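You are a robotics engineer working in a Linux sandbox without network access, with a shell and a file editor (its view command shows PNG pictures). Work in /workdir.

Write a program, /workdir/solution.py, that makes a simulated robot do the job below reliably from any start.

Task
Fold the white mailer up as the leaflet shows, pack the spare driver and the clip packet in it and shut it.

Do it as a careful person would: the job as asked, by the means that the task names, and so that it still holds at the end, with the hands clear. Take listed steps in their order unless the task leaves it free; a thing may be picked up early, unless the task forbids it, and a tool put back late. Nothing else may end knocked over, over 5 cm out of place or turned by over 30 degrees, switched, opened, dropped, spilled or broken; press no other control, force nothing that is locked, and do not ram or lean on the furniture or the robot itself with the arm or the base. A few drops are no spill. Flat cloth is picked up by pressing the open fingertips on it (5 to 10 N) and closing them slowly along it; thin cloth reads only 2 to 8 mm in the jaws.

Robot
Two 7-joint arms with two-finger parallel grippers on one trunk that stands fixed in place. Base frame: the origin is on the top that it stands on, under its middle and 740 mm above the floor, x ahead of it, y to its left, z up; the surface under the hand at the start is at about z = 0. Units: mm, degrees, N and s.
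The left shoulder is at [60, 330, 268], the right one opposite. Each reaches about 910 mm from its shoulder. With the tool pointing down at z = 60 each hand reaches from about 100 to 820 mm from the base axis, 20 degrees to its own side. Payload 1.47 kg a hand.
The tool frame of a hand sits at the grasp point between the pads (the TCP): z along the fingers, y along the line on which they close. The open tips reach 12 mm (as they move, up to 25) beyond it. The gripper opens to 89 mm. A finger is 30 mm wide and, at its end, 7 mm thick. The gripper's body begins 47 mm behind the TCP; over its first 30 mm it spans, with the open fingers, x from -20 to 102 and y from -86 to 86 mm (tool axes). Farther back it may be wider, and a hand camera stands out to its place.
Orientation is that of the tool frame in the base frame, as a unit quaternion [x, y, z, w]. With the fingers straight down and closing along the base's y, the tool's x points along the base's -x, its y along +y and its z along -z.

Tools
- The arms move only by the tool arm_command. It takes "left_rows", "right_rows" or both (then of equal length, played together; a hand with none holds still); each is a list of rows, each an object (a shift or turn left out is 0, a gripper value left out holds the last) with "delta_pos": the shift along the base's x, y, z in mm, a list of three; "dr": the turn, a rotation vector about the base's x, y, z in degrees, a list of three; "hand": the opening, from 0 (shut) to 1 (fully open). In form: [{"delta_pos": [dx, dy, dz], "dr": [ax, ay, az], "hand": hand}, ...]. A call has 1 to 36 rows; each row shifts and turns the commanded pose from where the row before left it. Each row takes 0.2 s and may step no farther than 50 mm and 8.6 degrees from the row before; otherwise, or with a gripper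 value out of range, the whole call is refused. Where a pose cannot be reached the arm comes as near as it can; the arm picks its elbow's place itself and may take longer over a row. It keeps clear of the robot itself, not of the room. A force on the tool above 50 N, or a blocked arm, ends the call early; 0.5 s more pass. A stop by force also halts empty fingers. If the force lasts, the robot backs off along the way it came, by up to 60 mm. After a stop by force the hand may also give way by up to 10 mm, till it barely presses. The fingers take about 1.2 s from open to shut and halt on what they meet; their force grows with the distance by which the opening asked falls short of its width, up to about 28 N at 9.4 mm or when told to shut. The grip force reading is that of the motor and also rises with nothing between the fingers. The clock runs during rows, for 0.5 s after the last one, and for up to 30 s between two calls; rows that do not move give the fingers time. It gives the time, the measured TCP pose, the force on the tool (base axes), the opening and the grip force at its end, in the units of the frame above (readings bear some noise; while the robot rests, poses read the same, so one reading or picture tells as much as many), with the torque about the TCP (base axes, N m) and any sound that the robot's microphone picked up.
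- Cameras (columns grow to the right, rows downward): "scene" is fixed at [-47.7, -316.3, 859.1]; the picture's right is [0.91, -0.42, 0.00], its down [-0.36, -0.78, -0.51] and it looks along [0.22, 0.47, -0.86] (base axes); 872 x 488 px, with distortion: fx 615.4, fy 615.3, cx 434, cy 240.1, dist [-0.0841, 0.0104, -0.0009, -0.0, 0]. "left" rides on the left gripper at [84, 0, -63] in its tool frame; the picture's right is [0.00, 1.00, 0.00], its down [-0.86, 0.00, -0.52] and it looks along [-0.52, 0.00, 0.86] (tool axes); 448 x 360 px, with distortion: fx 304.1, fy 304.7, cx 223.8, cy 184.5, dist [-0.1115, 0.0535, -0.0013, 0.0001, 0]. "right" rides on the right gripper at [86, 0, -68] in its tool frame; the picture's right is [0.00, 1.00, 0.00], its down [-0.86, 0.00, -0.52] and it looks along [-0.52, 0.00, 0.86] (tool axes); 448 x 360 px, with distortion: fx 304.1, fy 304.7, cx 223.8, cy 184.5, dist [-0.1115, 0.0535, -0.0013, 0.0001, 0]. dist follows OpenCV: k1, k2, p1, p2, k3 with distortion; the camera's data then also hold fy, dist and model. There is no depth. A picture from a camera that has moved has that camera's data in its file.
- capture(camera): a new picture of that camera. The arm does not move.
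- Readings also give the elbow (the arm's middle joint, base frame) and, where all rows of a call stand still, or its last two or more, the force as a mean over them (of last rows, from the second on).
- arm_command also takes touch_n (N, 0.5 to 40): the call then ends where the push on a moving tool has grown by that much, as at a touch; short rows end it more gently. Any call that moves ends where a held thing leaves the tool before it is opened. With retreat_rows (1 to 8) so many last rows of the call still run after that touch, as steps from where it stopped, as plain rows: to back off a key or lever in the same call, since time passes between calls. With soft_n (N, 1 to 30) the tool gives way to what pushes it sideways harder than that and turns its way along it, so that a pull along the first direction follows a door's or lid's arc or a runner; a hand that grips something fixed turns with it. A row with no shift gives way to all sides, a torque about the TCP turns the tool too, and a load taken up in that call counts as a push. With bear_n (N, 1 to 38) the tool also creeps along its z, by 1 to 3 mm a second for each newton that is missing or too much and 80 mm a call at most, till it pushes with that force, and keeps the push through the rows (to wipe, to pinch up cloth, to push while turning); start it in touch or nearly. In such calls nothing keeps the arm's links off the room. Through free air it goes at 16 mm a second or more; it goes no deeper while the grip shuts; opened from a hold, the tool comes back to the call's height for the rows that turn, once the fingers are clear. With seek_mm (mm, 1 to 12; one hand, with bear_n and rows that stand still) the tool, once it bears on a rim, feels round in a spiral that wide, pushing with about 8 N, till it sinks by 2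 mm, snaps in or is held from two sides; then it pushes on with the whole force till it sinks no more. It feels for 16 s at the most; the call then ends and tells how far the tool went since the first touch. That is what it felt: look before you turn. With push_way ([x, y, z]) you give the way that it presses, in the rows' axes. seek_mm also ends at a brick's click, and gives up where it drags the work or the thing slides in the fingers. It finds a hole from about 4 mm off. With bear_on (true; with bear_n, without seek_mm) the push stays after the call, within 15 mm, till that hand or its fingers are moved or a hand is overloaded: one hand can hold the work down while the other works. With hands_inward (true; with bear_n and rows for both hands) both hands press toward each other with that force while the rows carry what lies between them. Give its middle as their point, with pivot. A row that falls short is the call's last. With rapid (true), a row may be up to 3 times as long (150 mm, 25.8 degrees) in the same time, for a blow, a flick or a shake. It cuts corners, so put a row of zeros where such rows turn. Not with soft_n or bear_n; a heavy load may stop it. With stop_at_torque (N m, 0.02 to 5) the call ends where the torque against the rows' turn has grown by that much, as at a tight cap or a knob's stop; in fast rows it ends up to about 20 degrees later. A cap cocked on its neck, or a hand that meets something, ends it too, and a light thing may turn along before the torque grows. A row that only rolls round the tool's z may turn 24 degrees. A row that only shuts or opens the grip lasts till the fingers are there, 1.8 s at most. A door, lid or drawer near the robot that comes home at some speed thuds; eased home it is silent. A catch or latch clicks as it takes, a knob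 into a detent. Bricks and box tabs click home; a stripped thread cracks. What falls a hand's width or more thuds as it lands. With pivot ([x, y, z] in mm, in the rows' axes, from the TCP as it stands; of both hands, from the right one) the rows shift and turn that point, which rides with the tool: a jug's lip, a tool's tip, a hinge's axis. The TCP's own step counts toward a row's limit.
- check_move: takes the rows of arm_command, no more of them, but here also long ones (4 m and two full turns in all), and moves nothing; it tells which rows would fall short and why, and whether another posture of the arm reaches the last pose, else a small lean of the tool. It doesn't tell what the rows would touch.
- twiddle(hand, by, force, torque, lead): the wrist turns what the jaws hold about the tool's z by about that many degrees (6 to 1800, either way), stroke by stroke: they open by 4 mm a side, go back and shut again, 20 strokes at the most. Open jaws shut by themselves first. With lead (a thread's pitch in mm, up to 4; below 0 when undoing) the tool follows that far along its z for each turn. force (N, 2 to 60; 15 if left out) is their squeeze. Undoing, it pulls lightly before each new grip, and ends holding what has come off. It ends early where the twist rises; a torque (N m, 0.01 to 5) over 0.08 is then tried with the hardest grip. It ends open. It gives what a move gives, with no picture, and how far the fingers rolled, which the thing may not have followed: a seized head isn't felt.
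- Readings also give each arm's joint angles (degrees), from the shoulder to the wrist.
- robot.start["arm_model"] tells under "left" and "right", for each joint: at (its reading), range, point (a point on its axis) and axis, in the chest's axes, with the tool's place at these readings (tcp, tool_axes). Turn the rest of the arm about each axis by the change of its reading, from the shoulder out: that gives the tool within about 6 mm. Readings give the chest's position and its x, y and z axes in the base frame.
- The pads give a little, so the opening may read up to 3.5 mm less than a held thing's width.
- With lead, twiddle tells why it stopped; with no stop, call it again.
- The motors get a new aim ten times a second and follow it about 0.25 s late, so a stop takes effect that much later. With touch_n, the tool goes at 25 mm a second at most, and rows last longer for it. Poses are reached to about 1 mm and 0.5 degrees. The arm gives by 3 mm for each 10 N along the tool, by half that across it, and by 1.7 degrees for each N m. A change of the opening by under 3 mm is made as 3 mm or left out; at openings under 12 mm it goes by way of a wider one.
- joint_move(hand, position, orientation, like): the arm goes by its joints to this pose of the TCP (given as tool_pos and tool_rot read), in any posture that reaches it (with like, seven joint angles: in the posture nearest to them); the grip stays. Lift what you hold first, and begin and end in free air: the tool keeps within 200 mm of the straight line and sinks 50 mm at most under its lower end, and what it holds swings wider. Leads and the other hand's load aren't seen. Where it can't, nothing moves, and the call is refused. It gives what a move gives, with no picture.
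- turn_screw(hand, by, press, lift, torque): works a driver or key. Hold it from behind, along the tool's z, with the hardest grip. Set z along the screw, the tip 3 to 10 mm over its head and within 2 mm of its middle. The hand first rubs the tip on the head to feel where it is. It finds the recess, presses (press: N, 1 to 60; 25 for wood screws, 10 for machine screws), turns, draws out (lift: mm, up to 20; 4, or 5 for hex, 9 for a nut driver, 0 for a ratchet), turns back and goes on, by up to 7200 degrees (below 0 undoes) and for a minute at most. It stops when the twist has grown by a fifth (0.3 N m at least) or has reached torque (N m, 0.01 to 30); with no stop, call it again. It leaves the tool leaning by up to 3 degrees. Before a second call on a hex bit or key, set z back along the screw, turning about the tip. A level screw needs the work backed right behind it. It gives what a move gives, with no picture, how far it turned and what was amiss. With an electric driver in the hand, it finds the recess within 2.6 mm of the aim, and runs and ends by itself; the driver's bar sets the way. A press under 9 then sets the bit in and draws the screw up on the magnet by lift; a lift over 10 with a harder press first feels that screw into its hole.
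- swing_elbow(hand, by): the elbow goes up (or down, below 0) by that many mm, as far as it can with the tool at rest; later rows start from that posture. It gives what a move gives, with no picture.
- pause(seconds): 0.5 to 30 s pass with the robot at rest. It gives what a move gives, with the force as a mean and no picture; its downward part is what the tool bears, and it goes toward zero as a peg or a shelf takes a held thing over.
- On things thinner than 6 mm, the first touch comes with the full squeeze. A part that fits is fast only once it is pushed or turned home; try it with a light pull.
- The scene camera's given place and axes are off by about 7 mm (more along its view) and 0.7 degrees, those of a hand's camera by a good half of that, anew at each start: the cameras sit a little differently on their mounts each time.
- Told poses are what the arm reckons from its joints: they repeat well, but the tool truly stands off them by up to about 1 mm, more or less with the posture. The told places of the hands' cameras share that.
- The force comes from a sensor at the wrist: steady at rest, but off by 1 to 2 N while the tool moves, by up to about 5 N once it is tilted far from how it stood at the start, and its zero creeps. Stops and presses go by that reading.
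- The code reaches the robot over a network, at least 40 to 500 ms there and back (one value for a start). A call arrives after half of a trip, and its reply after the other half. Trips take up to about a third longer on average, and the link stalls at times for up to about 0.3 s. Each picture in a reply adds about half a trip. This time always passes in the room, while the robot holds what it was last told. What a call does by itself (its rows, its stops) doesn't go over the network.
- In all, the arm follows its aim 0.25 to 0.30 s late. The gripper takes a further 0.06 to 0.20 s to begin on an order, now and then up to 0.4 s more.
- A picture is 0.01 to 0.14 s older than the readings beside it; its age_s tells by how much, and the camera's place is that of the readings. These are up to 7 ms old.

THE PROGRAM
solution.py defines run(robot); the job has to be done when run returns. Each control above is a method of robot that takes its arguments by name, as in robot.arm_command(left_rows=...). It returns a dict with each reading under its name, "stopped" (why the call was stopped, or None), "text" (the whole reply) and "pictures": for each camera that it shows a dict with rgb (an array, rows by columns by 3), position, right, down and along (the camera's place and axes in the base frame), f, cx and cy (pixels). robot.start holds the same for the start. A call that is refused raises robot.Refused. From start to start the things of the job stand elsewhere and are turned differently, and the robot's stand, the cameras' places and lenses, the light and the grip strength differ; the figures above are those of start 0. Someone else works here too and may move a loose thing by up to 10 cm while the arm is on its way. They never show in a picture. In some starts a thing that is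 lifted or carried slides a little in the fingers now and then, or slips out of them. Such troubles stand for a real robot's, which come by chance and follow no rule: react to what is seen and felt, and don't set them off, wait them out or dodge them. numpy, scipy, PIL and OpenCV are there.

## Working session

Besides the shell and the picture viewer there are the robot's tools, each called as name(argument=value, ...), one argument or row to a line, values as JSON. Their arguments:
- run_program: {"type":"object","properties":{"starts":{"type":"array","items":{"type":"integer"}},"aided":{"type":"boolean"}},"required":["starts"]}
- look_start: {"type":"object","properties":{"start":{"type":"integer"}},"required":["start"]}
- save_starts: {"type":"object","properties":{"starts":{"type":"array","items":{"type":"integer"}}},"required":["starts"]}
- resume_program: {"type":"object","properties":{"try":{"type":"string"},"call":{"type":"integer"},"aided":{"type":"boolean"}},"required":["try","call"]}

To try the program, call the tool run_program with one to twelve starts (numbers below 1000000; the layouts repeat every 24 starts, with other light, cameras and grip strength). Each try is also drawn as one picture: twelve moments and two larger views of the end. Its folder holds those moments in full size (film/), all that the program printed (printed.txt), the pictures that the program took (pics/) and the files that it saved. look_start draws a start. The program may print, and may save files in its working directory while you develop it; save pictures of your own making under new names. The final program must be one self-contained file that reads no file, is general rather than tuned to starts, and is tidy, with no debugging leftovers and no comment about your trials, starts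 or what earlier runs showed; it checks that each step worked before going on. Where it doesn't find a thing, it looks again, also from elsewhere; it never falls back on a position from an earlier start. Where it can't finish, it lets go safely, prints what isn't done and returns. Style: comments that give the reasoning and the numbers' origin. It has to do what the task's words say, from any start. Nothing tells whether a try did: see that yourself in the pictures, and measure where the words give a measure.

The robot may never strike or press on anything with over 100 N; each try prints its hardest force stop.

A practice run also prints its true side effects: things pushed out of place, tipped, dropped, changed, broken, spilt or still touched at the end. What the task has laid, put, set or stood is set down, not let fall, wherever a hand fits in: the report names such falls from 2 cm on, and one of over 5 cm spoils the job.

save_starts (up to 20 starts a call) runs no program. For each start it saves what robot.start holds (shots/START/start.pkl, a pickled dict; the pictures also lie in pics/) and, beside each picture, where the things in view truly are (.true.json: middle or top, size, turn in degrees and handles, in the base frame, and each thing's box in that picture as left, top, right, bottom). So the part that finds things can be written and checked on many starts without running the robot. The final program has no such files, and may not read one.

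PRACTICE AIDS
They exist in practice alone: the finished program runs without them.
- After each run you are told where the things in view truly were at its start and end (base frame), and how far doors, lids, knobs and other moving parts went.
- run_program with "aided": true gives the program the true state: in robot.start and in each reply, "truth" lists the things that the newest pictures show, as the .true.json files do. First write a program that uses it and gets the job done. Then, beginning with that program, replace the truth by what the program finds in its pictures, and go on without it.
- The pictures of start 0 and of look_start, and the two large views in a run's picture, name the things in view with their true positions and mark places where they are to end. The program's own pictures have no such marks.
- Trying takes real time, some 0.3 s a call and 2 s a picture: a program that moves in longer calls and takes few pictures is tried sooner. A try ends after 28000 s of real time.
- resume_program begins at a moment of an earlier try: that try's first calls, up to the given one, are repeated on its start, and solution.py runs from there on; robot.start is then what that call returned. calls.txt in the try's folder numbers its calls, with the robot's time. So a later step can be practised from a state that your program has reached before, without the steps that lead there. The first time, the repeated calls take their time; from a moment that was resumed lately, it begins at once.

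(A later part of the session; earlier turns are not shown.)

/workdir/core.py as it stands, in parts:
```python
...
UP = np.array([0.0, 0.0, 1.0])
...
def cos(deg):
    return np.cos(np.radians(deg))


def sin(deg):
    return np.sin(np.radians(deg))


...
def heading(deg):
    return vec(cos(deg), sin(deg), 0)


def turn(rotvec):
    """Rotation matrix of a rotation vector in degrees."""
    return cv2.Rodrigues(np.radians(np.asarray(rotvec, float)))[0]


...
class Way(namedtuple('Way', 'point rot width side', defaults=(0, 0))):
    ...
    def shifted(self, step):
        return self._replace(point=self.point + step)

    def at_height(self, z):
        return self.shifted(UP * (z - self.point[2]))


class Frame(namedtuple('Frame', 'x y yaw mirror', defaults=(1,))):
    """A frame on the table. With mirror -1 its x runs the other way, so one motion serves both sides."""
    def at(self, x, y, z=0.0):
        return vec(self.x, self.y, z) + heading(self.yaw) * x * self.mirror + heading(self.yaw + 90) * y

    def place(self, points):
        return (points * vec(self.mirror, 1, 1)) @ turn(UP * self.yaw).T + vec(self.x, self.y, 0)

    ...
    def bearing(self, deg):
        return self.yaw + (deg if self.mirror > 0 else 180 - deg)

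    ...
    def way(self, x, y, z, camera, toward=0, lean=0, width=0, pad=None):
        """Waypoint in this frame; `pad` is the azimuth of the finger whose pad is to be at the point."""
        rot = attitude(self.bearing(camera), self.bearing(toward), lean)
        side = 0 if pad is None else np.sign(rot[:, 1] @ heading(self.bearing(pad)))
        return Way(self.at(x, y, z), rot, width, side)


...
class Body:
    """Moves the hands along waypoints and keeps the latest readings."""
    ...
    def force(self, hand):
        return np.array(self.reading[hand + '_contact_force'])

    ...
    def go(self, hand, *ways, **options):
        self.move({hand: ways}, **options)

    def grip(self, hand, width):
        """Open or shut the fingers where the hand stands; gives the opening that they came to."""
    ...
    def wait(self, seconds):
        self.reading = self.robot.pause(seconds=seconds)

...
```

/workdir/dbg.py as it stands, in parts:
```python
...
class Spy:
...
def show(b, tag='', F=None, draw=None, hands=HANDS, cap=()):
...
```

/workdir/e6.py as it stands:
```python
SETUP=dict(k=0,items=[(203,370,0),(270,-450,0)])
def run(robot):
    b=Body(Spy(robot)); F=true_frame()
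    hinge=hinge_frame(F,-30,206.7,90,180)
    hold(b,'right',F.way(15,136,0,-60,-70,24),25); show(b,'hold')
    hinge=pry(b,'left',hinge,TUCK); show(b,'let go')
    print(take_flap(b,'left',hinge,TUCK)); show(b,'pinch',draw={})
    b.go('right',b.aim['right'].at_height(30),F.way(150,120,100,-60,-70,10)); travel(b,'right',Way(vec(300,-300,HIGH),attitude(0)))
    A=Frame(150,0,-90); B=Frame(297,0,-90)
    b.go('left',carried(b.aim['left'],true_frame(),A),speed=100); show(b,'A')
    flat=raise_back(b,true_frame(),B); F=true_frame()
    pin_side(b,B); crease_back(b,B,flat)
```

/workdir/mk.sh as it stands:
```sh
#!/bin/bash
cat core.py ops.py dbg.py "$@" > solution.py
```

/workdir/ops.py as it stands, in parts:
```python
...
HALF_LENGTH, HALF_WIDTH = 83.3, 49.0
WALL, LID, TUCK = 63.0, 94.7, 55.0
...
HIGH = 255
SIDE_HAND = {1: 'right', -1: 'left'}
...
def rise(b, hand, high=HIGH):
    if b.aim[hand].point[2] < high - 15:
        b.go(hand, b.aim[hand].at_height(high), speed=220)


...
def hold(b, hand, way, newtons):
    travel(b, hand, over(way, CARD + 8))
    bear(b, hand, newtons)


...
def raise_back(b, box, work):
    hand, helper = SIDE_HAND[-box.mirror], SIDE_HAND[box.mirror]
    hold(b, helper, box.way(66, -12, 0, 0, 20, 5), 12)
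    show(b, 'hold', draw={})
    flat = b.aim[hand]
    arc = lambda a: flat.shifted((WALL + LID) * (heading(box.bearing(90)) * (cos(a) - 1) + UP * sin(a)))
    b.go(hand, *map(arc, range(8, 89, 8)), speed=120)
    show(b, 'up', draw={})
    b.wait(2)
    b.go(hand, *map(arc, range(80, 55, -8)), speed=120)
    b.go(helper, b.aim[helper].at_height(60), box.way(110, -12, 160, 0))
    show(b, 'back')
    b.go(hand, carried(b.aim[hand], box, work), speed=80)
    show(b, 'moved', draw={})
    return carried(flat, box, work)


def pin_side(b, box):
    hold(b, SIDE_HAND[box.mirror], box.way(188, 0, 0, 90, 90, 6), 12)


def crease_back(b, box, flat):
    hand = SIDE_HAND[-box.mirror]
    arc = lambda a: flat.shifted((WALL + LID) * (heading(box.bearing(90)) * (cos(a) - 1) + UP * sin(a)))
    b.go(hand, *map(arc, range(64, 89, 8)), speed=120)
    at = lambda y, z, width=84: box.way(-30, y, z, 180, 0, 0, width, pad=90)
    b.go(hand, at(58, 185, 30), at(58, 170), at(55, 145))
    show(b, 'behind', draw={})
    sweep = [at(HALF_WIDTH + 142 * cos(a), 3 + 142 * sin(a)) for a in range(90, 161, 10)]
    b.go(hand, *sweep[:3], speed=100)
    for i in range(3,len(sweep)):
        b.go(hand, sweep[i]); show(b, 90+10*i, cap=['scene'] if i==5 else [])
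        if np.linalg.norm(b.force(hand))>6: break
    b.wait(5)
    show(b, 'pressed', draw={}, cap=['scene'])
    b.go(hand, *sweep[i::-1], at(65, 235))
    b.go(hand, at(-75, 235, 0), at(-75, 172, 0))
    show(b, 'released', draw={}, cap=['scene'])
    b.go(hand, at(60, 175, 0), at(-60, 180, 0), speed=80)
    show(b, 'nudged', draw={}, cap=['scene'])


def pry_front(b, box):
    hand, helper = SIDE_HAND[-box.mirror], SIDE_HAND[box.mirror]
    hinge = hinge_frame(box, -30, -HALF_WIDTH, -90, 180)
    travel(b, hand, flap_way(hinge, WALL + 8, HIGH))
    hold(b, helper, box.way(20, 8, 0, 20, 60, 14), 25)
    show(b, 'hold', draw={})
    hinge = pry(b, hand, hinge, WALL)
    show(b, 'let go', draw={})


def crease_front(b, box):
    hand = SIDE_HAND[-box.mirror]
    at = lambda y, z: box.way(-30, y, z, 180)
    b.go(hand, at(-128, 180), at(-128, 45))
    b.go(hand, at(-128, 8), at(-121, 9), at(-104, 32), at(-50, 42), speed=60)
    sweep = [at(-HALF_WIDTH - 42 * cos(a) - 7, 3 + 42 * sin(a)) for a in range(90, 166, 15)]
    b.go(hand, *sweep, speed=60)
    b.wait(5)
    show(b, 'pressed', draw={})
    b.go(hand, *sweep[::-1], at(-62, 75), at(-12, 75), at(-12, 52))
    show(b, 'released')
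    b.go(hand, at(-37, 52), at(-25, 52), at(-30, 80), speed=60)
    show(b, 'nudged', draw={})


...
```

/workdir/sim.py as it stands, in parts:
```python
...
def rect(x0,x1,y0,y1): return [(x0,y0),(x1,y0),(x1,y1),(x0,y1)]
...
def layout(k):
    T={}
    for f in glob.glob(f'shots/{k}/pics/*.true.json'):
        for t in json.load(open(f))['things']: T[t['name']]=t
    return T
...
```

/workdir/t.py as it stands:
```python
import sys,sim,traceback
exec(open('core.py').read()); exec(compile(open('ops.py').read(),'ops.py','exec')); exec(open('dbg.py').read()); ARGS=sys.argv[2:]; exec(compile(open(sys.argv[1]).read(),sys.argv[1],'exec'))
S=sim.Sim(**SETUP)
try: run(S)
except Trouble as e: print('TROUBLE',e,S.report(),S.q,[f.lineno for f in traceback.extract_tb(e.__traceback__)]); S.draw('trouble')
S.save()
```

```bash
cd /workdir && cat e7.py; cat mont.py cam.py; ls runs; ls shots/0 shots/0/pics; cat shots/0/pics/000_scene.true.json | head -c 3500
```

```text
def run(robot):
    b=Body(Spy(robot)); w=b.aim['left']=b.told['left']; p=w.point+w.rot[:,2]*26
    for a in (10,20,30,40):
        T=turn(vec(0,a,0)); b.go('left',Way(p+T@(w.point-p),T@w.rot,w.width)); show(b,a,hands=['left']); print(b.reading['left_torque'])
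    # where the controller refuses near the pole
    last=b.told['left']
    for cam in (0,-90,180):
        for z in (0,100):
            o=[]
            for az in (0,45,90):
                ws=[Way(vec(260,100,250),attitude(0)),Way(vec(260,100,250),attitude(-min(abs(cam),90))),Way(heading(az)*170+vec(80,0,z),attitude(cam))]+[Way(heading(az)*r+UP*z,attitude(cam)) for r in range(190,50,-10)]
                t=robot.check_move(left_rows=[r or {'delta_pos':[0,0,0]} for r in b.rows(last,ws)])['text']
                o.append([190-10*(int(n)-4) for n in re.findall(r'row (\d+):',t)])
            print(cam,z,o)
    print(t)
import sys,glob,cv2,numpy as np,os
# mont.py [run] [skip] [scale] : montage of the pictures the program took
run=sys.argv[1] if len(sys.argv)>1 and sys.argv[1]!='-' else sorted(glob.glob('runs/*'),key=os.path.getmtime)[-1]
if not os.path.isdir(run): run=glob.glob(f'runs/{run}*')[0]
sel=sys.argv[2] if len(sys.argv)>2 else ':'
H=int(sys.argv[3]) if len(sys.argv)>3 else 400
fs=[f for f in sorted(glob.glob(run+'/pics/*.png')) if '/000_' not in f]
fs=eval('fs['+sel+']') if ':' in sel else [fs[int(i)] for i in sel.split(',')]
ims=[]
for f in fs:
    im=cv2.imread(f); im=cv2.resize(im,None,fx=H/im.shape[0],fy=H/im.shape[0],interpolation=cv2.INTER_CUBIC if H>im.shape[0] else cv2.INTER_AREA)
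    cv2.putText(im,os.path.basename(f)[:-4],(5,18),0,.6,(0,255,255),2); ims.append(im)
W=1500; rows=[[]]
for im in ims:
    if rows[-1] and sum(i.shape[1] for i in rows[-1])+im.shape[1]>W: rows.append([])
    rows[-1].append(im)
rows=[np.hstack(r) for r in rows]; W=max(r.shape[1] for r in rows)
cv2.imwrite('pics/m.png',np.vstack([np.pad(r,((0,0),(0,W-r.shape[1]),(0,0))) for r in rows])); print(run,len(fs))
import numpy as np,cv2,json
def load(f):
    c=json.load(open(f[:-4]+'.json')); c['rgb']=cv2.imread(f)[:,:,::-1].copy(); return c
def proj(c,P):
    P=np.asarray(P,float); d=P-np.array(c['position']); z=d@np.array(c['along'])
    x=d@np.array(c['right'])/z; y=d@np.array(c['down'])/z
    k1,k2,p1,p2,k3=c.get('dist',[0]*5); r=x*x+y*y; g=1+r*(k1+r*(k2+r*k3))
    return np.stack([c['cx']+c['f']*(x*g+2*p1*x*y+p2*(r+2*x*x)),c['cy']+c.get('fy',c['f'])*(y*g+p1*(r+2*y*y)+2*p2*x*y)],-1)
002_start1
004_start0
005_start0
006_start0
007_start0
008_start0
009_start0
010_start0
011_start0
012_start0
013_start24
014_start24
015_start16
015_start40
016_start24
017_start24
018_start24
019_start24
020_start24
021_start24
022_start24
shots/0:
pics
start.pkl

shots/0/pics:
000_left.json
000_left.png
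000_left.true.json
000_right.json
000_right.png
000_right.true.json
000_scene.json
000_scene.png
000_scene.true.json
{"time_s": 0.0, "things": [{"name": "white mailer", "centre": [70.0, 152.0, 2.0], "size": [166.0, 98.0, 3.0], "yaw": -85.0, "tilt": 0, "foot_top_z": [0.0, 3.0], "box": [331, 212, 434, 313]}, {"name": "spare driver", "centre": [203.0, 370.0, 11.0], "size": [74.0, 36.0, 22.0], "yaw": -82.0, "tilt": 0, "foot_top_z": [0.0, 22.0], "box": [384, 117, 423, 158]}, {"name": "white mailer inside", "top": [74.0, 152.0, 3.0], "size": [122.0, 71.0], "yaw": -85.0}, {"name": "clip packet", "centre": [217.0, -117.0, 9.0], "size": [62.0, 42.0, 17.0], "yaw": -59.0, "tilt": 0, "foot_top_z": [0.0, 17.0], "box": [519, 346, 573, 387]}, {"name": "leaflet", "centre": [486.0, 128.0, 133.0], "size": [420.0, 193.0, 265.0], "yaw": -81.0, "tilt": 0, "foot_top_z": [0.0, 265.0], "box": [492, -22, 770, 287]}, {"name": "white mailer tuck flap", "centre": [304.0, 173.0, 2.0], "handles": [[324.0, 175.0, 2.0]], "moves": "turns", "axis": [0.09, -1.0, 0.0], "pivot": [276.0, 171.0, 2.0], "now": -0.0, "shut_open": [90.0, 0.0], "box": [470, 171, 536, 238]}, {"name": "white mailer right lid wing", "centre": [237.0, 72.0, 2.0], "handles": [[248.0, 50.0, 2.0]], "moves": "turns", "axis": [-1.0, -0.09, 0.0], "pivot": [234.0, 95.0, 2.0], "now": 0.0, "shut_open": [90.0, 0.0], "box": [466, 242, 520, 280]}, {"name": "white mailer lid", "centre": [229.0, 167.0, 2.0], "moves": "turns", "axis": [0.09, -1.0, 0.0], "pivot": [182.0, 162.0, 2.0], "now": -0.0, "shut_open": [90.0, 0.0], "box": [420, 179, 515, 266]}, {"name": "white mailer right back ear", "centre": [158.0, 58.0, 2.0], "handles": [[156.0, 43.0, 2.0]], "moves": "turns", "axis": [-1.0, -0.09, 0.0], "pivot": [158.0, 80.0, 2.0], "now": 0.0, "shut_open":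 [90.0, 0.0], "box": [435, 270, 473, 308]}]}
```

View /workdir/start0/pics/000_scene.png

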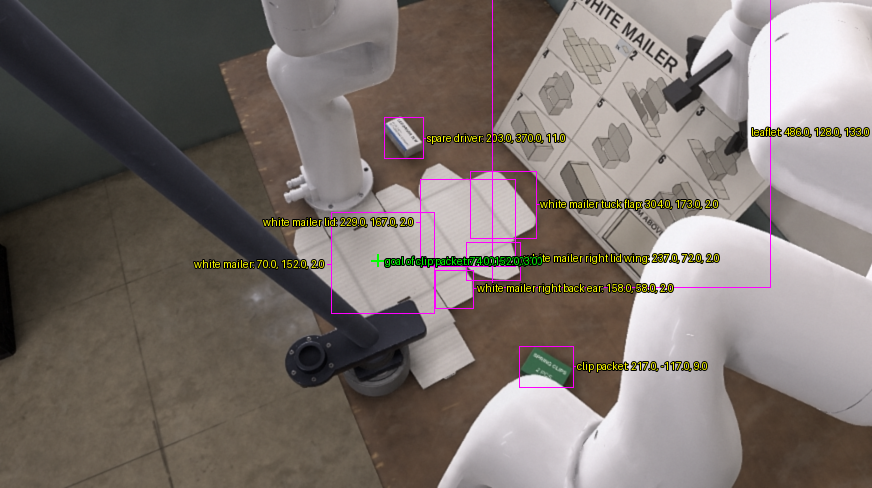

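```bash
cd /workdir && cat > lay.py <<'E'
import sim,numpy as np,cv2
from core import *
ims=[]
for k in range(24):
    T=sim.layout(k); im=np.full((300,250,3),255,np.uint8); P=lambda p:np.c_[(p[:,0]+120)*.27,150-p[:,1]*.22*1.227].astype(np.int32)
    for y in(330,-330): cv2.circle(im,tuple(P(np.array([[60,y]]))[0].tolist()),17,(0,0,0),1)
    cv2.circle(im,tuple(P(np.array([[0,0]]))[0].tolist()),14,(0,0,0),-1)
    for n,c in(('leaflet',(0,0,255)),('spare driver',(255,0,0)),('clip packet',(0,160,0))):
        if n in T:
            t=T[n]; F=Frame(*t['centre'][:2],t['yaw']); a,b=t['size'][0]/2,t['size'][1]/2
            cv2.polylines(im,[P(F.place(np.array([[x,y,0] for x,y in sim.rect(-a,a,-b,b)])))],True,c,1)
    t=T['white mailer']; F=Frame(*t['centre'][:2],t['yaw'])
    for G,c,pan in((Frame(297,0,-90),(200,200,200),[p for p in sim.PAN if 'lid' not in p[0] and 'back' not in p[0] and 'tuck' not in p[0]]),(F,(0,100,160),sim.PAN)):
      for p in pan: cv2.polylines(im,[P(G.place(np.array([[x,y,0] for x,y in p[5][0]])))],True,c,1)
    cv2.putText(im,str(k),(200,20),0,.6,(0,0,0),2); im[:,-1]=0; im[-1]=0; ims.append(im)
cv2.imwrite('pics/lay.png',np.vstack([np.hstack(ims[i:i+6]) for i in range(0,24,6)]))
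E
python3 lay.py
```

```text
(no output)
```

View /workdir/pics/lay.png

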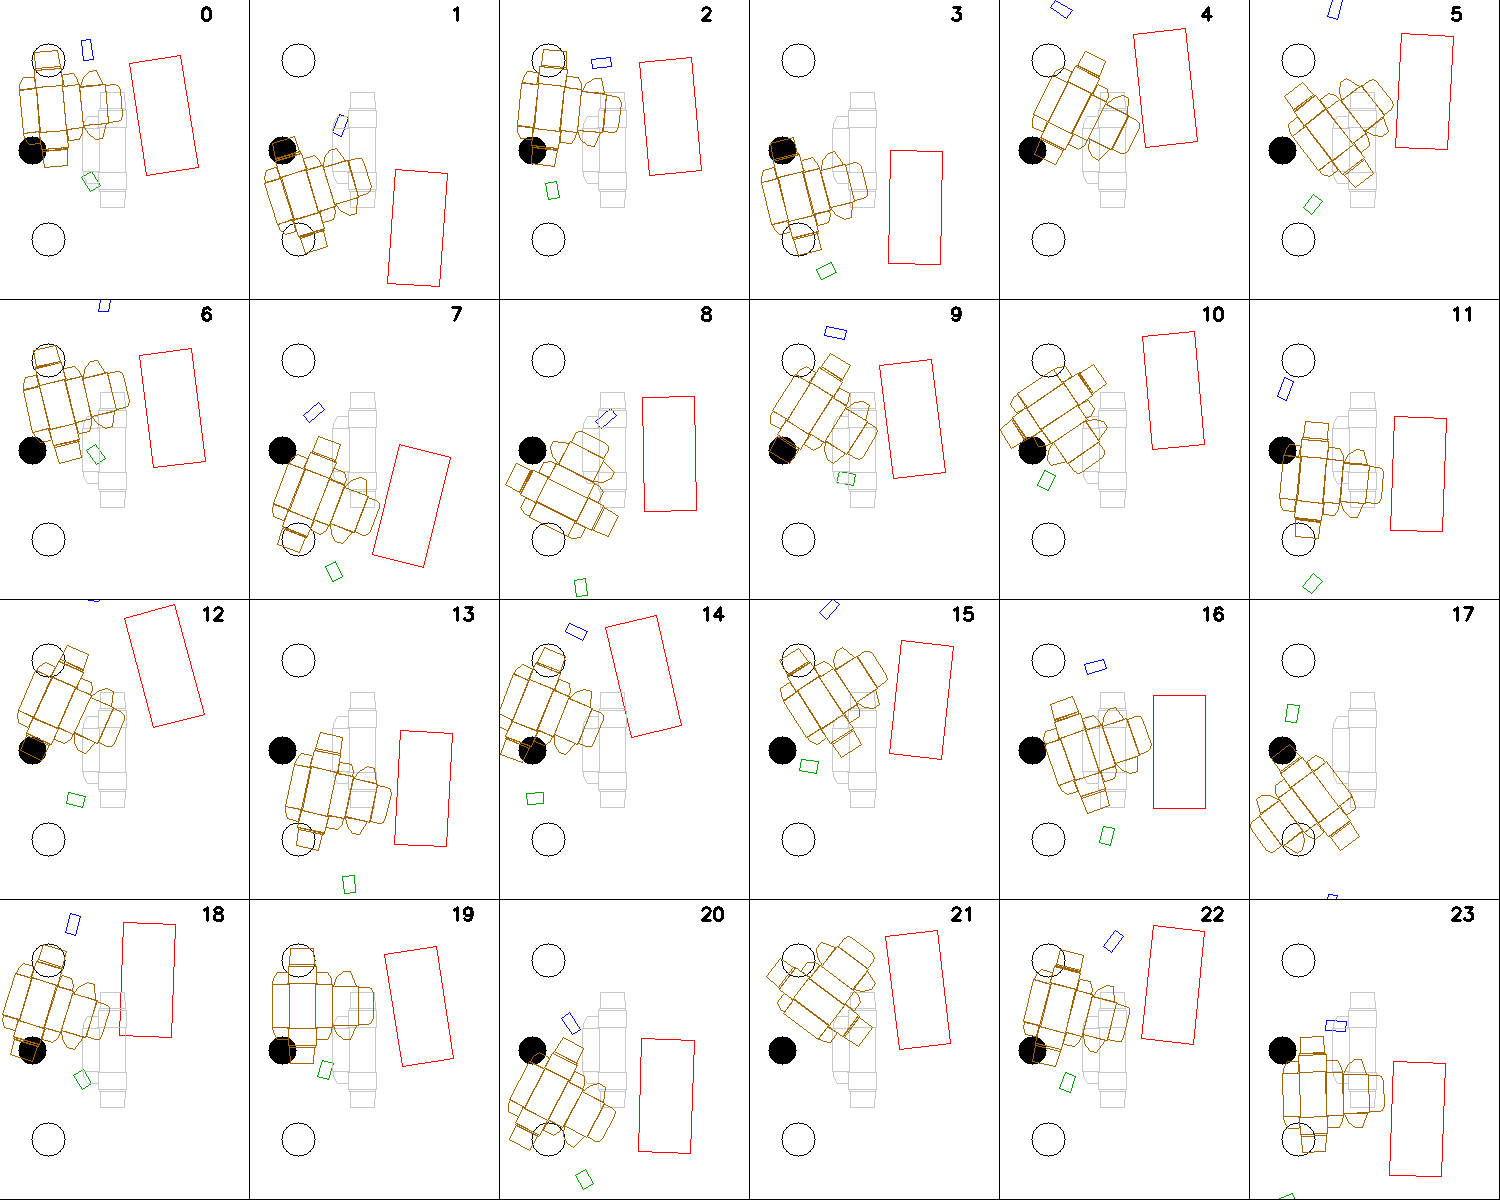

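```bash
cd /workdir && python3 - <<'E'
s=open('ops.py').read()
s=s.replace("""    b.go(hand, at(58, 185, 30), at(58, 170), at(55, 145))
""","""    b.grip(hand, 13)
    b.go(hand, at(53, 150, 13), at(53, 146, 40), at(53, 138), speed=60)
""").replace("HALF_WIDTH + 142 * cos(a), 3 + 142 * sin(a)","HALF_WIDTH + 135 * cos(a), 3 + 135 * sin(a)")
open('ops.py','w').write(s)
E
time python3 t.py e6.py | tail -32
```

```text
       L.pad~tf:16 R.finger~l:24
True
pinch [#19 21s/4] box(69 151 -85) tf=90 L(-31 206 28)f(0.9 3.5 0.1)w3 R(14 136 9)f(-0.1 -1.9 23.5)w0
       L.pad~tf:59 R.finger~l:28
A [#24 28s/5] box(149 0 -90) tf=90 L(-29 207 31)f(-0.1 -2.3 7.4)w2
       L.pad~tf:62 R.finger~l:15
hold [#28 32s/7] box(150 -0 -90) tf=90 L(-29 207 32)f(0.1 0.3 9.6)w3 R(66 -13 4)f(-0.3 -0.1 11.5)w0
       L.pad~tf:62 R.finger~b:12
up [#29 35s/9] box(145 0 -90) bw=85 l=2 tf=4 L(-29 60 191)f(-0.1 1.6 12.4)w1 R(66 -8 4)f(-1.2 0.1 11.3)w0
       L.pad~tf:62 R.finger~b:22
back [#32 40s/10] box(142 0 -90) bw=52 tf=37 L(-29 145 159)f(0.1 0.1 0.1)w3 R(110 -5 160)f(0.0 0.0 -0.0)w0
       L.pad~tf:61 R.finger~b:22
moved [#33 42s/10] box(287 -0 -90) bw=51 tf=39 L(-29 148 159)f(0.1 0.1 -0.1)w3 R(110 -150 160)f(-0.0 -0.0 -0.0)w0
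       L.pad~tf:59
behind [#41 52s/13] box(287 -1 -90) bw=64 tf=123 L(-31 21 138)f(-0.1 0.4 1.3)w84 R(187 10 4)f(0.1 -0.0 11.5)w0
       L.finger~tf:16 L.pad~tf:75 R.finger~riw:15 R.pad~riw:0.6
120 [#43 54s/13] box(287 -1 -90) bw=35 tf=66 L(-31 -50 120)f(0.0 0.0 0.0)w84 R(187 10 4)f(0.1 -0.0 11.5)w0
       L.finger~tf:1.8 R.finger~riw:12
130 [#44 55s/13] box(287 -1 -90) bw=35 tf=66 L(-31 -70 106)f(0.0 0.0 0.0)w84 R(187 10 4)f(0.1 -0.0 11.5)w0
       R.finger~riw:12
140 [#45 56s/13] box(287 -1 -90) bw=35 tf=66 L(-31 -86 90)f(0.0 0.0 0.0)w84 R(187 10 4)f(0.1 -0.0 11.5)w0
       R.finger~riw:12
150 [#46 56s/14] box(287 -1 -90) bw=35 tf=66 L(-31 -100 70)f(0.0 0.0 0.0)w84 R(187 10 4)f(0.1 -0.0 11.5)w0
       R.finger~riw:12
160 [#47 57s/14] box(287 -1 -90) bw=35 tf=66 L(-31 -110 49)f(0.0 0.0 0.0)w84 R(187 10 4)f(0.1 -0.0 11.5)w0
       R.finger~riw:12
pressed [#48 62s/14] box(287 -1 -90) bw=35 tf=66 L(-31 -110 49)f(0.0 0.0 0.0)w84 R(187 10 4)f(0.1 -0.0 11.5)w0
       R.finger~riw:12
released [#50 68s/15] box(287 -1 -90) bw=35 tf=66 L(-31 -65 172)f(0.0 -0.0 0.0)w0 R(187 10 4)f(0.0 -0.0 11.5)w0
       R.finger~riw:12
nudged [#51 72s/15] box(287 -1 -90) bw=35 tf=66 L(-31 -50 180)f(0.0 0.0 -0.0)w0 R(187 10 4)f(0.0 -0.0 11.5)w0
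       R.finger~riw:12
real	0m16.408s
user	0m16.446s
sys	0m0.124s
```

View /workdir/pics/s.png

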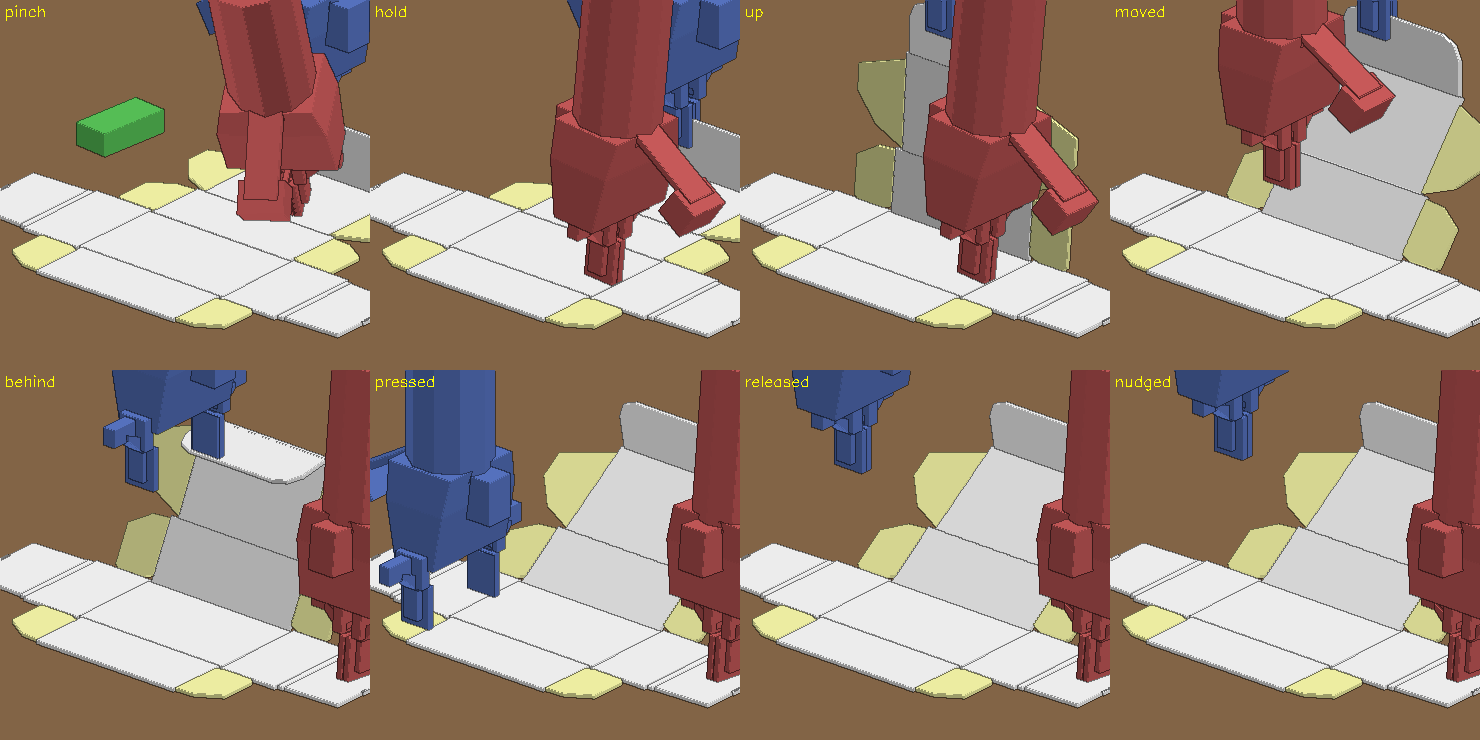

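```bash
cd /workdir && python3 - <<'E'
s=open('ops.py').read()
a=s.index("def crease_back"); z=s.index("def pry_front")
s=s[:a]+'''def crease_back(b, box, flat):
    hand = SIDE_HAND[-box.mirror]
    arc = lambda a: flat.shifted((WALL + LID) * (heading(box.bearing(90)) * (cos(a) - 1) + UP * sin(a)))
    b.go(hand, *map(arc, range(64, 113, 8)), speed=120)
    show(b, 'forward'); b.wait(6)
    b.go(hand, *map(arc, range(104, 55, -8)), speed=120); show(b, 'returned')
    at = lambda y, z, width=84: box.way(-30, y, z, 180, 0, 0, width, pad=90)
    b.grip(hand, 44); show(b, 'opened')
    edge = lambda a, below, width: at(HALF_WIDTH + 158 * cos(a) + 2, 158 * sin(a) - below, width)
    b.go(hand, b.aim[hand].at_height(122), edge(60, 12, 44), edge(70, 14, 56), edge(80, 18, 70), edge(90, 22, 84), speed=60)
    show(b, 'behind', draw={})
    sweep = [at(HALF_WIDTH + 133 * cos(a), 3 + 133 * sin(a)) for a in range(90, 161, 10)]
    b.go(hand, *sweep[:3], speed=100)
    for i in range(3,len(sweep)):
        b.go(hand, sweep[i]); show(b, 90+10*i)
        if np.linalg.norm(b.force(hand))>6: break
    b.wait(5)
    show(b, 'pressed', draw={}, cap=['scene'])
    b.go(hand, *sweep[i::-1], at(65, 235))
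    show(b, 'released', draw={}, cap=['scene'])


'''+s[z:]
s=s.replace("hold(b, helper, box.way(66, -12, 0, 0, 20, 5), 12)","hold(b, helper, box.way(66, -12, 0, 0, 20, 5), 20)")
open('ops.py','w').write(s)
E
time python3 t.py e6.py | tail -26
```

```text
back [#32 40s/10] box(139 -0 -90) bw=51 tf=38 L(-29 148 159)f(0.0 0.0 -0.1)w3 R(110 -2 160)f(0.0 0.0 -0.0)w0
       L.pad~tf:61 R.finger~b:24
moved [#33 42s/10] box(283 -2 -90 t1) bw=49 tf=40 L(-31 152 159)f(0.1 0.1 0.0)w3 R(108 -146 160)f(-0.0 -0.0 -0.0)w0
       L.pad~tf:61
forward [#39 49s/12] box(281 -1 -90) bw=72 l=59 tf=-40 L(-29 7 175)f(0.8 0.2 1.5)w2 R(187 16 4)f(-0.8 -0.4 11.5)w0
       L.pad~tf:62 R.finger~riw:12
returned [#41 57s/16] box(281 -1 -90) bw=28 l=31 tf=31 L(-30 154 159)f(0.5 -0.6 -0.2)w3 R(187 16 4)f(-0.4 0.4 11.5)w0
       L.pad~tf:60 R.finger~riw:12
opened [#42 58s/16] box(281 -1 -90) bw=29 l=32 tf=15 L(-30 154 160)f(0.0 -0.0 0.0)w44 R(187 16 4)f(-0.4 0.3 11.5)w0
       L.pad~tf:48 R.finger~riw:11
behind [#43 62s/17] box(281 -1 -90) bw=55 l=48 tf=15 L(-31 25 136)f(0.0 0.3 0.5)w84 R(187 16 4)f(-0.3 0.2 11.5)w0
       L.body~tf:0.5 L.pad~l:0.8 L.pad~tf:0.8 R.finger~riw:12
120 [#45 64s/17] box(281 -1 -90) bw=78 l=63 tf=15 L(-31 -43 118)f(0.1 0.2 0.7)w84 R(187 16 4)f(-0.3 0.2 11.5)w0
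       L.pad~l:1.0 R.finger~riw:12
130 [#46 64s/17] box(281 -1 -90) bw=86 l=67 tf=15 L(-31 -62 105)f(0.1 0.2 0.6)w84 R(187 16 4)f(-0.3 0.2 11.5)w0
       L.pad~l:1.1 R.finger~riw:12
140 [#47 65s/18] box(281 -1 -90) bw=94 l=70 tf=15 L(-31 -79 89)f(0.1 0.1 0.7)w84 R(187 16 4)f(-0.3 0.2 11.5)w0
       L.pad~l:0.8 R.finger~riw:12
150 [#48 65s/18] box(281 -1 -90) bw=103 l=73 tf=15 L(-31 -92 70)f(0.2 -0.0 0.7)w84 R(187 16 4)f(-0.2 0.2 11.5)w0
       L.finger~l:0.7 L.pad~l:0.7 R.finger~riw:12
160 [#49 66s/18] box(281 -1 -90) bw=113 l=76 tf=15 L(-31 -102 49)f(0.3 -0.2 0.7)w84 R(187 16 4)f(-0.2 0.2 11.5)w0
       L.finger~l:0.7 R.finger~riw:12
pressed [#50 71s/19] box(281 -1 -90) bw=113 l=76 tf=15 L(-31 -102 49)f(0.2 -0.2 0.6)w84 R(187 16 4)f(-0.2 0.1 11.5)w0
       L.finger~l:0.7 R.finger~riw:12
released [#51 74s/20] box(281 -1 -90) bw=68 l=50 tf=15 R(187 16 4)f(-0.2 0.1 11.5)w0
       L.finger~l:0.6 L.pad~l:0.3 R.finger~riw:12
real	0m21.214s
user	0m21.295s
sys	0m0.080s
```

```bash
cd /workdir && sed -i "s/show(b,'pinch',draw={})/b.go('left',b.aim['left'].shifted(UP*6)); show(b,'pinch',draw={})/" e6.py && time python3 t.py e6.py | tail -34
```

```text
pinch [#20 21s/6] box(69 151 -85) l=3 tf=87 L(-31 206 33)f(0.6 2.9 -3.0)w3 R(14 136 10)f(-0.1 -2.4 24.9)w0
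       L.pad~tf:59 R.finger~l:28
A [#25 29s/7] box(150 -0 -90) tf=90 L(-29 207 37)f(-0.0 -0.4 5.6)w2
       L.pad~tf:61 R.finger~l:17
hold [#29 33s/9] box(150 -1 -90) tf=90 L(-30 207 38)f(0.4 -0.6 8.9)w3 R(65 -12 4)f(-0.9 0.4 19.0)w0
       L.pad~tf:60 R.finger~b:19
up [#30 35s/10] box(150 -1 -90) bw=86 tf=3 L(-29 56 197)f(0.8 1.4 14.4)w2 R(65 -12 4)f(-0.7 0.1 19.0)w0
       L.pad~tf:62 R.finger~b:20
back [#33 40s/12] box(139 -1 -90) bw=50 tf=39 L(-30 149 165)f(0.1 0.2 0.2)w3 R(109 -1 160)f(0.0 0.0 -0.0)w0
       L.pad~tf:61 R.finger~b:24
moved [#34 43s/13] box(283 -1 -90) bw=49 tf=41 L(-30 152 165)f(0.1 0.2 0.2)w3 R(109 -145 160)f(-0.0 -0.0 -0.0)w0
       L.pad~tf:60
forward [#40 50s/15] box(281 -1 -90) bw=89 l=2 tf=53 L(-29 7 184)f(1.6 0.2 10.4)w10 R(187 16 4)f(-0.0 -0.3 11.5)w0
       L.pad~tf:79 R.finger~riw:12
returned [#42 57s/17] box(281 -1 -90) bw=46 tf=50 L(-30 154 166)f(-0.4 1.2 1.2)w3 R(187 16 4)f(-0.0 -0.4 11.5)w0
       L.pad~tf:73 R.finger~riw:12
opened [#43 59s/17] box(281 -1 -90) bw=42 tf=49 L(-30 154 166)f(0.0 -0.0 0.0)w44 R(187 16 4)f(-0.0 -0.3 11.5)w0
       L.pad~tf:47 R.finger~riw:12
behind [#44 62s/18] box(279 -1 -89) bw=59 tf=122 L(-31 28 136)f(-0.1 0.5 1.1)w84 R(187 15 4)f(-0.2 -0.5 11.5)w0
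       L.finger~tf:4 L.pad~tf:5 R.finger~riw:12
120 [#46 64s/19] box(279 -1 -89) bw=42 tf=64 L(-32 -41 118)f(0.0 0.0 0.0)w84 R(187 15 4)f(-0.2 -0.5 11.5)w0
       L.finger~tf:1.4 R.finger~riw:12
130 [#47 65s/19] box(279 -1 -89) bw=42 tf=64 L(-32 -60 105)f(0.0 0.0 0.0)w84 R(187 15 4)f(-0.2 -0.4 11.5)w0
       R.finger~riw:12
140 [#48 65s/19] box(279 -1 -89) bw=42 tf=64 L(-32 -76 88)f(0.0 0.0 0.0)w84 R(187 15 4)f(-0.2 -0.4 11.5)w0
       R.finger~riw:12
150 [#49 66s/19] box(279 -1 -89) bw=42 tf=64 L(-33 -90 69)f(0.0 0.0 0.0)w84 R(187 15 4)f(-0.2 -0.4 11.5)w0
       R.finger~riw:12
160 [#50 67s/19] box(279 -1 -89) bw=42 tf=64 L(-33 -99 48)f(0.0 0.0 0.0)w84 R(187 15 4)f(-0.2 -0.4 11.5)w0
       R.finger~riw:12
pressed [#51 72s/20] box(279 -1 -89) bw=42 tf=64 L(-33 -99 48)f(0.0 0.0 0.0)w84 R(187 15 4)f(-0.1 -0.3 11.5)w0
       R.finger~riw:12
released [#52 74s/21] box(279 -1 -89) bw=42 tf=64 R(187 15 4)f(-0.1 -0.2 11.5)w0
       R.finger~riw:12
real	0m21.712s
user	0m21.734s
sys	0m0.115s
```

```bash
cd /workdir && ./mk.sh e6.py
```

```text
(no output)
```

resume_program(
  try="013_start24",
  call=10,
  aided=true,
)

```text
start 24: the program ran to its end; ended at 125 s after 58 calls; force stops 0; side effects: spares box right inner is still touched; picture: runs/023_start24/film.png
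truly, at the start (base frame, mm): white mailer middle [70.0, 152.0, 2.0], turned -85.0 degrees; spare driver middle [203.0, 370.0, 11.0], turned -82.0 degrees; clip packet middle [217.0, -117.0, 9.0], turned -59.0 degrees; leaflet middle [486.0, 128.0, 133.0], turned -81.0 degrees; white mailer tuck flap middle [304.0, 173.0, 2.0], turned to -0.0 degrees (shut 90.0, open 0.0); white mailer right lid wing middle [237.0, 72.0, 2.0], turned to 0.0 degrees (shut 90.0, open 0.0); white mailer lid middle [229.0, 167.0, 2.0], turned to -0.0 degrees (shut 90.0, open 0.0)
truly, at the end (base frame, mm): white mailer middle [297.0, 2.0, 2.0], turned -90.0 degrees; spare driver middle [203.0, 370.0, 11.0], turned -82.0 degrees; white mailer inside top [301.0, 2.0, 3.0], turned -90.0 degrees; white mailer right inner wall middle [297.0, -182.0, 2.0], turned to 0.3 degrees (shut 90.0, open 0.0); white mailer right wall top middle [297.0, -148.0, 2.0], turned to -0.0 degrees (shut 90.0, open 0.0); white mailer tuck flap middle [329.0, 2.0, 182.0], turned to 5.5 degrees (shut 90.0, open 0.0); white mailer right outer wall middle [297.0, -113.0, 2.0], turned to -0.4 degrees (shut 90.0, open 0.0); white mailer right back ear middle [352.0, -99.0, 31.0], turned to -1.4 degrees (shut 90.0, open 0.0); white mailer right front ear middle [218.0, -99.0, 3.0], turned to 0.6 degrees (shut 90.0, open 0.0); white mailer right lid wing middle [347.0, -93.0, 110.0], turned to 0.2 degrees (shut 90.0, open 0.0); white mailer lid middle [348.0, 2.0, 110.0], turned to 23.4 degrees (shut 90.0, open 0.0); white mailer left lid wing middle [348.0, 97.0, 109.0], turned to 0.1 degrees (shut 90.0, open 0.0); white mailer back wall middle [352.0, 2.0, 33.0], turned to 79.1 degrees (shut 90.0, open 0.0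); white mailer front wall middle [217.0, 2.0, 2.0], turned to 1.2 degrees (shut 90.0, open 0.0); white mailer left back ear middle [352.0, 103.0, 31.0], turned to -1.4 degrees (shut 90.0, open 0.0); leaflet middle [486.0, 128.0, 133.0], turned -81.0 degrees
truly, parts that move: white mailer tuck flap turns from 90 (shut) to 0 (open) degrees: -0 at the start, -22.1 to 89.4 on the way, 5.5 at the end; white mailer right lid wing turns from 90 (shut) to 0 (open) degrees: 0 at the start, 0 to 0.3 on the way, 0.2 at the end; white mailer lid turns from 90 (shut) to 0 (open) degrees: -0 at the start, -0 to 49.2 on the way, 23.4 at the end; white mailer left lid wing turns from 90 (shut) to 0 (open) degrees: 0 at the start, 0 to 0.1 on the way, 0.1 at the end; white mailer left back ear turns from 90 (shut) to 0 (open) degrees: 0 at the start, -1.4 to 0.2 on the way, -1.4 at the end; white mailer back wall turns from 90 (shut) to 0 (open) degrees: -0 at the start, -0.1 to 135.8 on the way, 79.1 at the end; white mailer right inner wall turns from 90 (shut) to 0 (open) degrees: -0 at the start, -0 to 2.2 on the way, 0.3 at the end; white mailer left outer wall turns from 90 (shut) to 0 (open) degrees: -0 at the start, -0.1 to 0.5 on the way, 0 at the end
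hold [#7 36s/11] box(71 154 -85) R(15 135 8)f(1.4 -0.7 20.1)w0
pried -0.7 [#18 50s/35] box(69 153 -84) tf=58 L(-25 215 50)f(-6.9 9.4 8.7)w42 R(17 135 8)f(3.0 -2.9 21.2)w0
let go [#19 51s/38] box(69 153 -84) tf=26 L(-25 245 35)f(-0.2 0.2 -0.3)w40 R(17 135 8)f(3.1 -2.9 21.7)w0
True
pinch [#22 56s/47] box(69 153 -84) l=3 tf=87 L(-25 207 34)f(3.9 -0.0 -1.9)w3 R(16 135 9)f(2.9 -2.8 21.8)w0
A [#27 67s/74] box(150 1 -90) l=3 tf=87 L(-26 206 34)f(-0.3 -0.1 0.4)w3
hold [#32 74s/90] box(150 1 -90) l=3 tf=86 L(-26 207 34)f(-0.4 0.4 0.5)w3 R(65 -12 4)f(3.3 -0.8 18.3)w0
up [#33 77s/99] box(149 2 -89 t1) bw=83 l=5 L(-24 56 190)f(1.5 1.4 -6.2)w3 R(65 -11 5)f(1.9 -2.0 19.2)w0
back [#36 83s/113] box(151 2 -90 t2) bw=53 fw=2 l=3 tf=32 L(-25 136 165)f(0.0 0.4 -0.1)w3 R(111 -13 159)f(0.1 -0.2 -0.3)w0
moved [#37 86s/118] box(296 1 -90 t3) bw=51 fw=2 l=3 tf=33 L(-25 139 165)f(-0.4 0.4 -0.4)w3 R(110 -158 159)f(0.0 0.1 0.1)w0
forward [#44 96s/141] box(294 2 -89) bw=108 l=4 row=-2 tf=-22 L(-24 -6 181)f(-0.7 1.6 -0.3)w3 R(189 0 4)f(1.5 -1.6 10.5)w0
returned [#46 105s/159] box(298 2 -90) bw=55 l=3 row=-2 tf=32 L(-24 136 165)f(-0.9 -1.2 -0.6)w3 R(189 0 4)f(0.9 -1.3 11.0)w0
opened [#47 107s/163] box(298 2 -90) bw=58 tf=5 L(-24 136 166)f(0.0 0.0 0.0)w44 R(189 0 4)f(1.0 -0.5 10.0)w0
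behind [#48 110s/172] box(297 2 -90) bw=62 l=46 tf=2 L(-26 9 140)f(2.1 0.4 6.5)w84 R(189 1 4)f(0.8 -0.6 10.0)w0
120 [#50 113s/179] box(297 2 -90) bw=100 l=37 tf=-5 L(-28 -60 118)f(-0.5 0.4 0.5)w84 R(189 1 4)f(0.7 -0.7 10.1)w0
130 [#51 114s/181] box(297 2 -90) bw=110 l=36 tf=-5 L(-28 -78 105)f(0.0 1.1 0.5)w84 R(189 1 4)f(0.9 -0.7 10.1)w0
140 [#52 114s/182] box(297 2 -90) bw=120 l=36 tf=-5 L(-28 -95 88)f(-0.2 1.0 0.5)w84 R(189 1 4)f(0.7 -0.6 10.2)w0
150 [#53 115s/184] box(297 2 -90) bw=130 l=36 tf=-5 L(-28 -109 70)f(0.2 0.7 0.5)w84 R(189 1 4)f(0.7 -0.6 10.3)w0
160 [#54 116s/185] box(297 2 -90) bw=136 l=43 tf=-5 L(-28 -118 49)f(-0.4 1.2 1.4)w84 R(189 1 4)f(1.0 -0.6 10.3)w0
pressed [#55 122s/194] box(297 2 -90) bw=136 l=43 rbe=-2 tf=-5 L(-28 -119 49)f(-0.7 0.5 1.4)w84 R(189 1 4)f(0.8 -0.6 10.1)w0
released [#57 125s/203] box(297 2 -90) bw=79 l=23 tf=6 R(189 1 4)f(0.9 -0.9 10.5)w0
```

```bash
cd /workdir && sed -n '45,58p' runs/023_start24/calls.txt | cut -c1-150; python3 mont.py 023 : 420
```

```text
45 81.3 s arm_command
46 83.2 s arm_command
47 85.8 s arm_command
48 87.0 s arm_command
49 90.0 s joint_move
50 92.0 s arm_command
51 92.7 s arm_command
52 93.5 s arm_command
53 94.3 s arm_command
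54 96.3 s arm_command
55 102.9 s pause
56 104.9 s arm_command
57 106.7 s arm_command
58 110.5 s arm_command
runs/023_start24 2
```

View /workdir/pics/m.png

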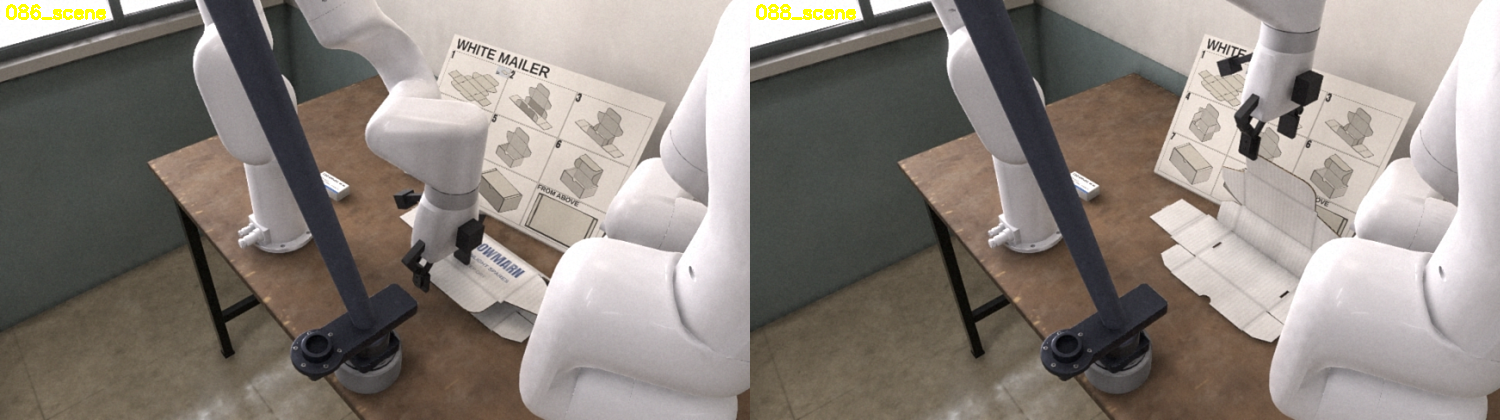

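```bash
cd /workdir && python3 - <<'E'
s=open('ops.py').read()
a=s.index("def crease_back"); z=s.index("def pry_front")
s=s[:a]+'''def crease_back(b, box, flat):
    hand = SIDE_HAND[-box.mirror]
    def arc(a):
        hinge = flat.point - UP * 28 + (WALL + LID) * (heading(box.bearing(90)) * (cos(a) - 1) + UP * sin(a))
        lean = turn(heading(box.yaw) * max(0, a - 104) * 0.5)
        return flat._replace(point=hinge + lean @ UP * 28 - heading(box.bearing(90)) * max(0, a - 90) * 0.1, rot=lean @ flat.rot)
    b.go(hand, *map(arc, range(64, 121, 8)), speed=120)
    for a in (128, 136, 141):
        b.go(hand, arc(a)); show(b, a)
    b.wait(20); show(b, 'held', draw={})
    b.go(hand, *map(arc, range(136, 79, -8)), speed=120); show(b, 'returned')
    b.grip(hand, 60); b.go(hand, b.aim[hand].at_height(HIGH)); show(b, 'opened')


'''+s[z:]
s=s.replace("for a in range(90, 166, 15)]","for a in range(90, 139, 12)]")
open('ops.py','w').write(s)
E
cat > e8.py <<'E'
SETUP=dict(k=0,box=(297,0,-90),items=[(203,370,0),(270,-450,0)],angles={'bw':(80,136)})
def run(robot):
    b=Body(Spy(robot)); B=Frame(297,1,-90)
    if not b.robot.sim:
        for book in (b.aim,b.told): book['left']=book['left']._replace(width=0)
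        flat=b.aim['left'].shifted(-(WALL+LID)*(heading(0)*(cos(56)-1)+UP*sin(56)))
        crease_back(b,B,flat)
    pry_front(b,B); show(b,'',cap=['scene'])
    rise(b,'left'); pin_side(b,B); crease_front(b,B); show(b,'',cap=['scene'])
E
python3 t.py e8.py
```

```text
hold [#8 9s/1] box(297 -0 -90) bw=65 R(19 8 6)f(-1.0 0.4 22.8)w0
       R.body~l:1.6 R.finger~b:23
pried -2.7 [#17 20s/3] box(298 0 -90) bw=65 fw=63 L(-31 -56 59)f(-1.4 -7.7 12.1)w41 R(19 8 6)f(-0.2 1.7 22.8)w0
       L.finger~t:6 L.pad~fw:15 R.body~l:0.2 R.finger~b:23 !left limit=6 !arms=3
let go [#18 21s/3] box(298 0 -90) bw=65 fw=30 L(-31 -92 40)f(0.0 0.0 0.0)w40 R(19 8 6)f(-0.2 1.6 22.8)w0
       L.pad~fw:13 R.body~l:0.1 R.finger~b:23
 [#18 21s/3] box(298 0 -90) bw=65 fw=30 L(-31 -92 40)f(0.0 0.0 0.0)w40 R(19 8 6)f(-0.2 1.6 22.8)w0
       
pressed [#28 40s/6] box(320 0 -97) bw=66 fw=108 L(-25 -52 31)f(-0.3 -1.3 1.0)w0 R(188 0 4)f(0.0 1.2 11.5)w0
       L.rib~fw:3 R.body~l:0.1 R.finger~b:23 R.finger~riw:12
released [#29 42s/7] box(320 0 -97) bw=66 fw=64 L(-27 -39 52)f(-0.0 0.0 0.0)w0 R(188 0 4)f(0.0 1.1 11.5)w0
       L.rib~fw:1.6 R.finger~riw:12
nudged [#30 44s/7] box(320 0 -97) bw=66 fw=64 L(-24 -56 80)f(-0.0 0.0 -0.0)w0 R(188 0 4)f(0.0 0.9 11.5)w0
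       R.finger~riw:12
 [#30 44s/8] box(320 0 -97) bw=66 fw=64 L(-24 -56 80)f(-0.0 0.0 -0.0)w0 R(188 0 4)f(0.0 0.9 11.5)w0
       
```

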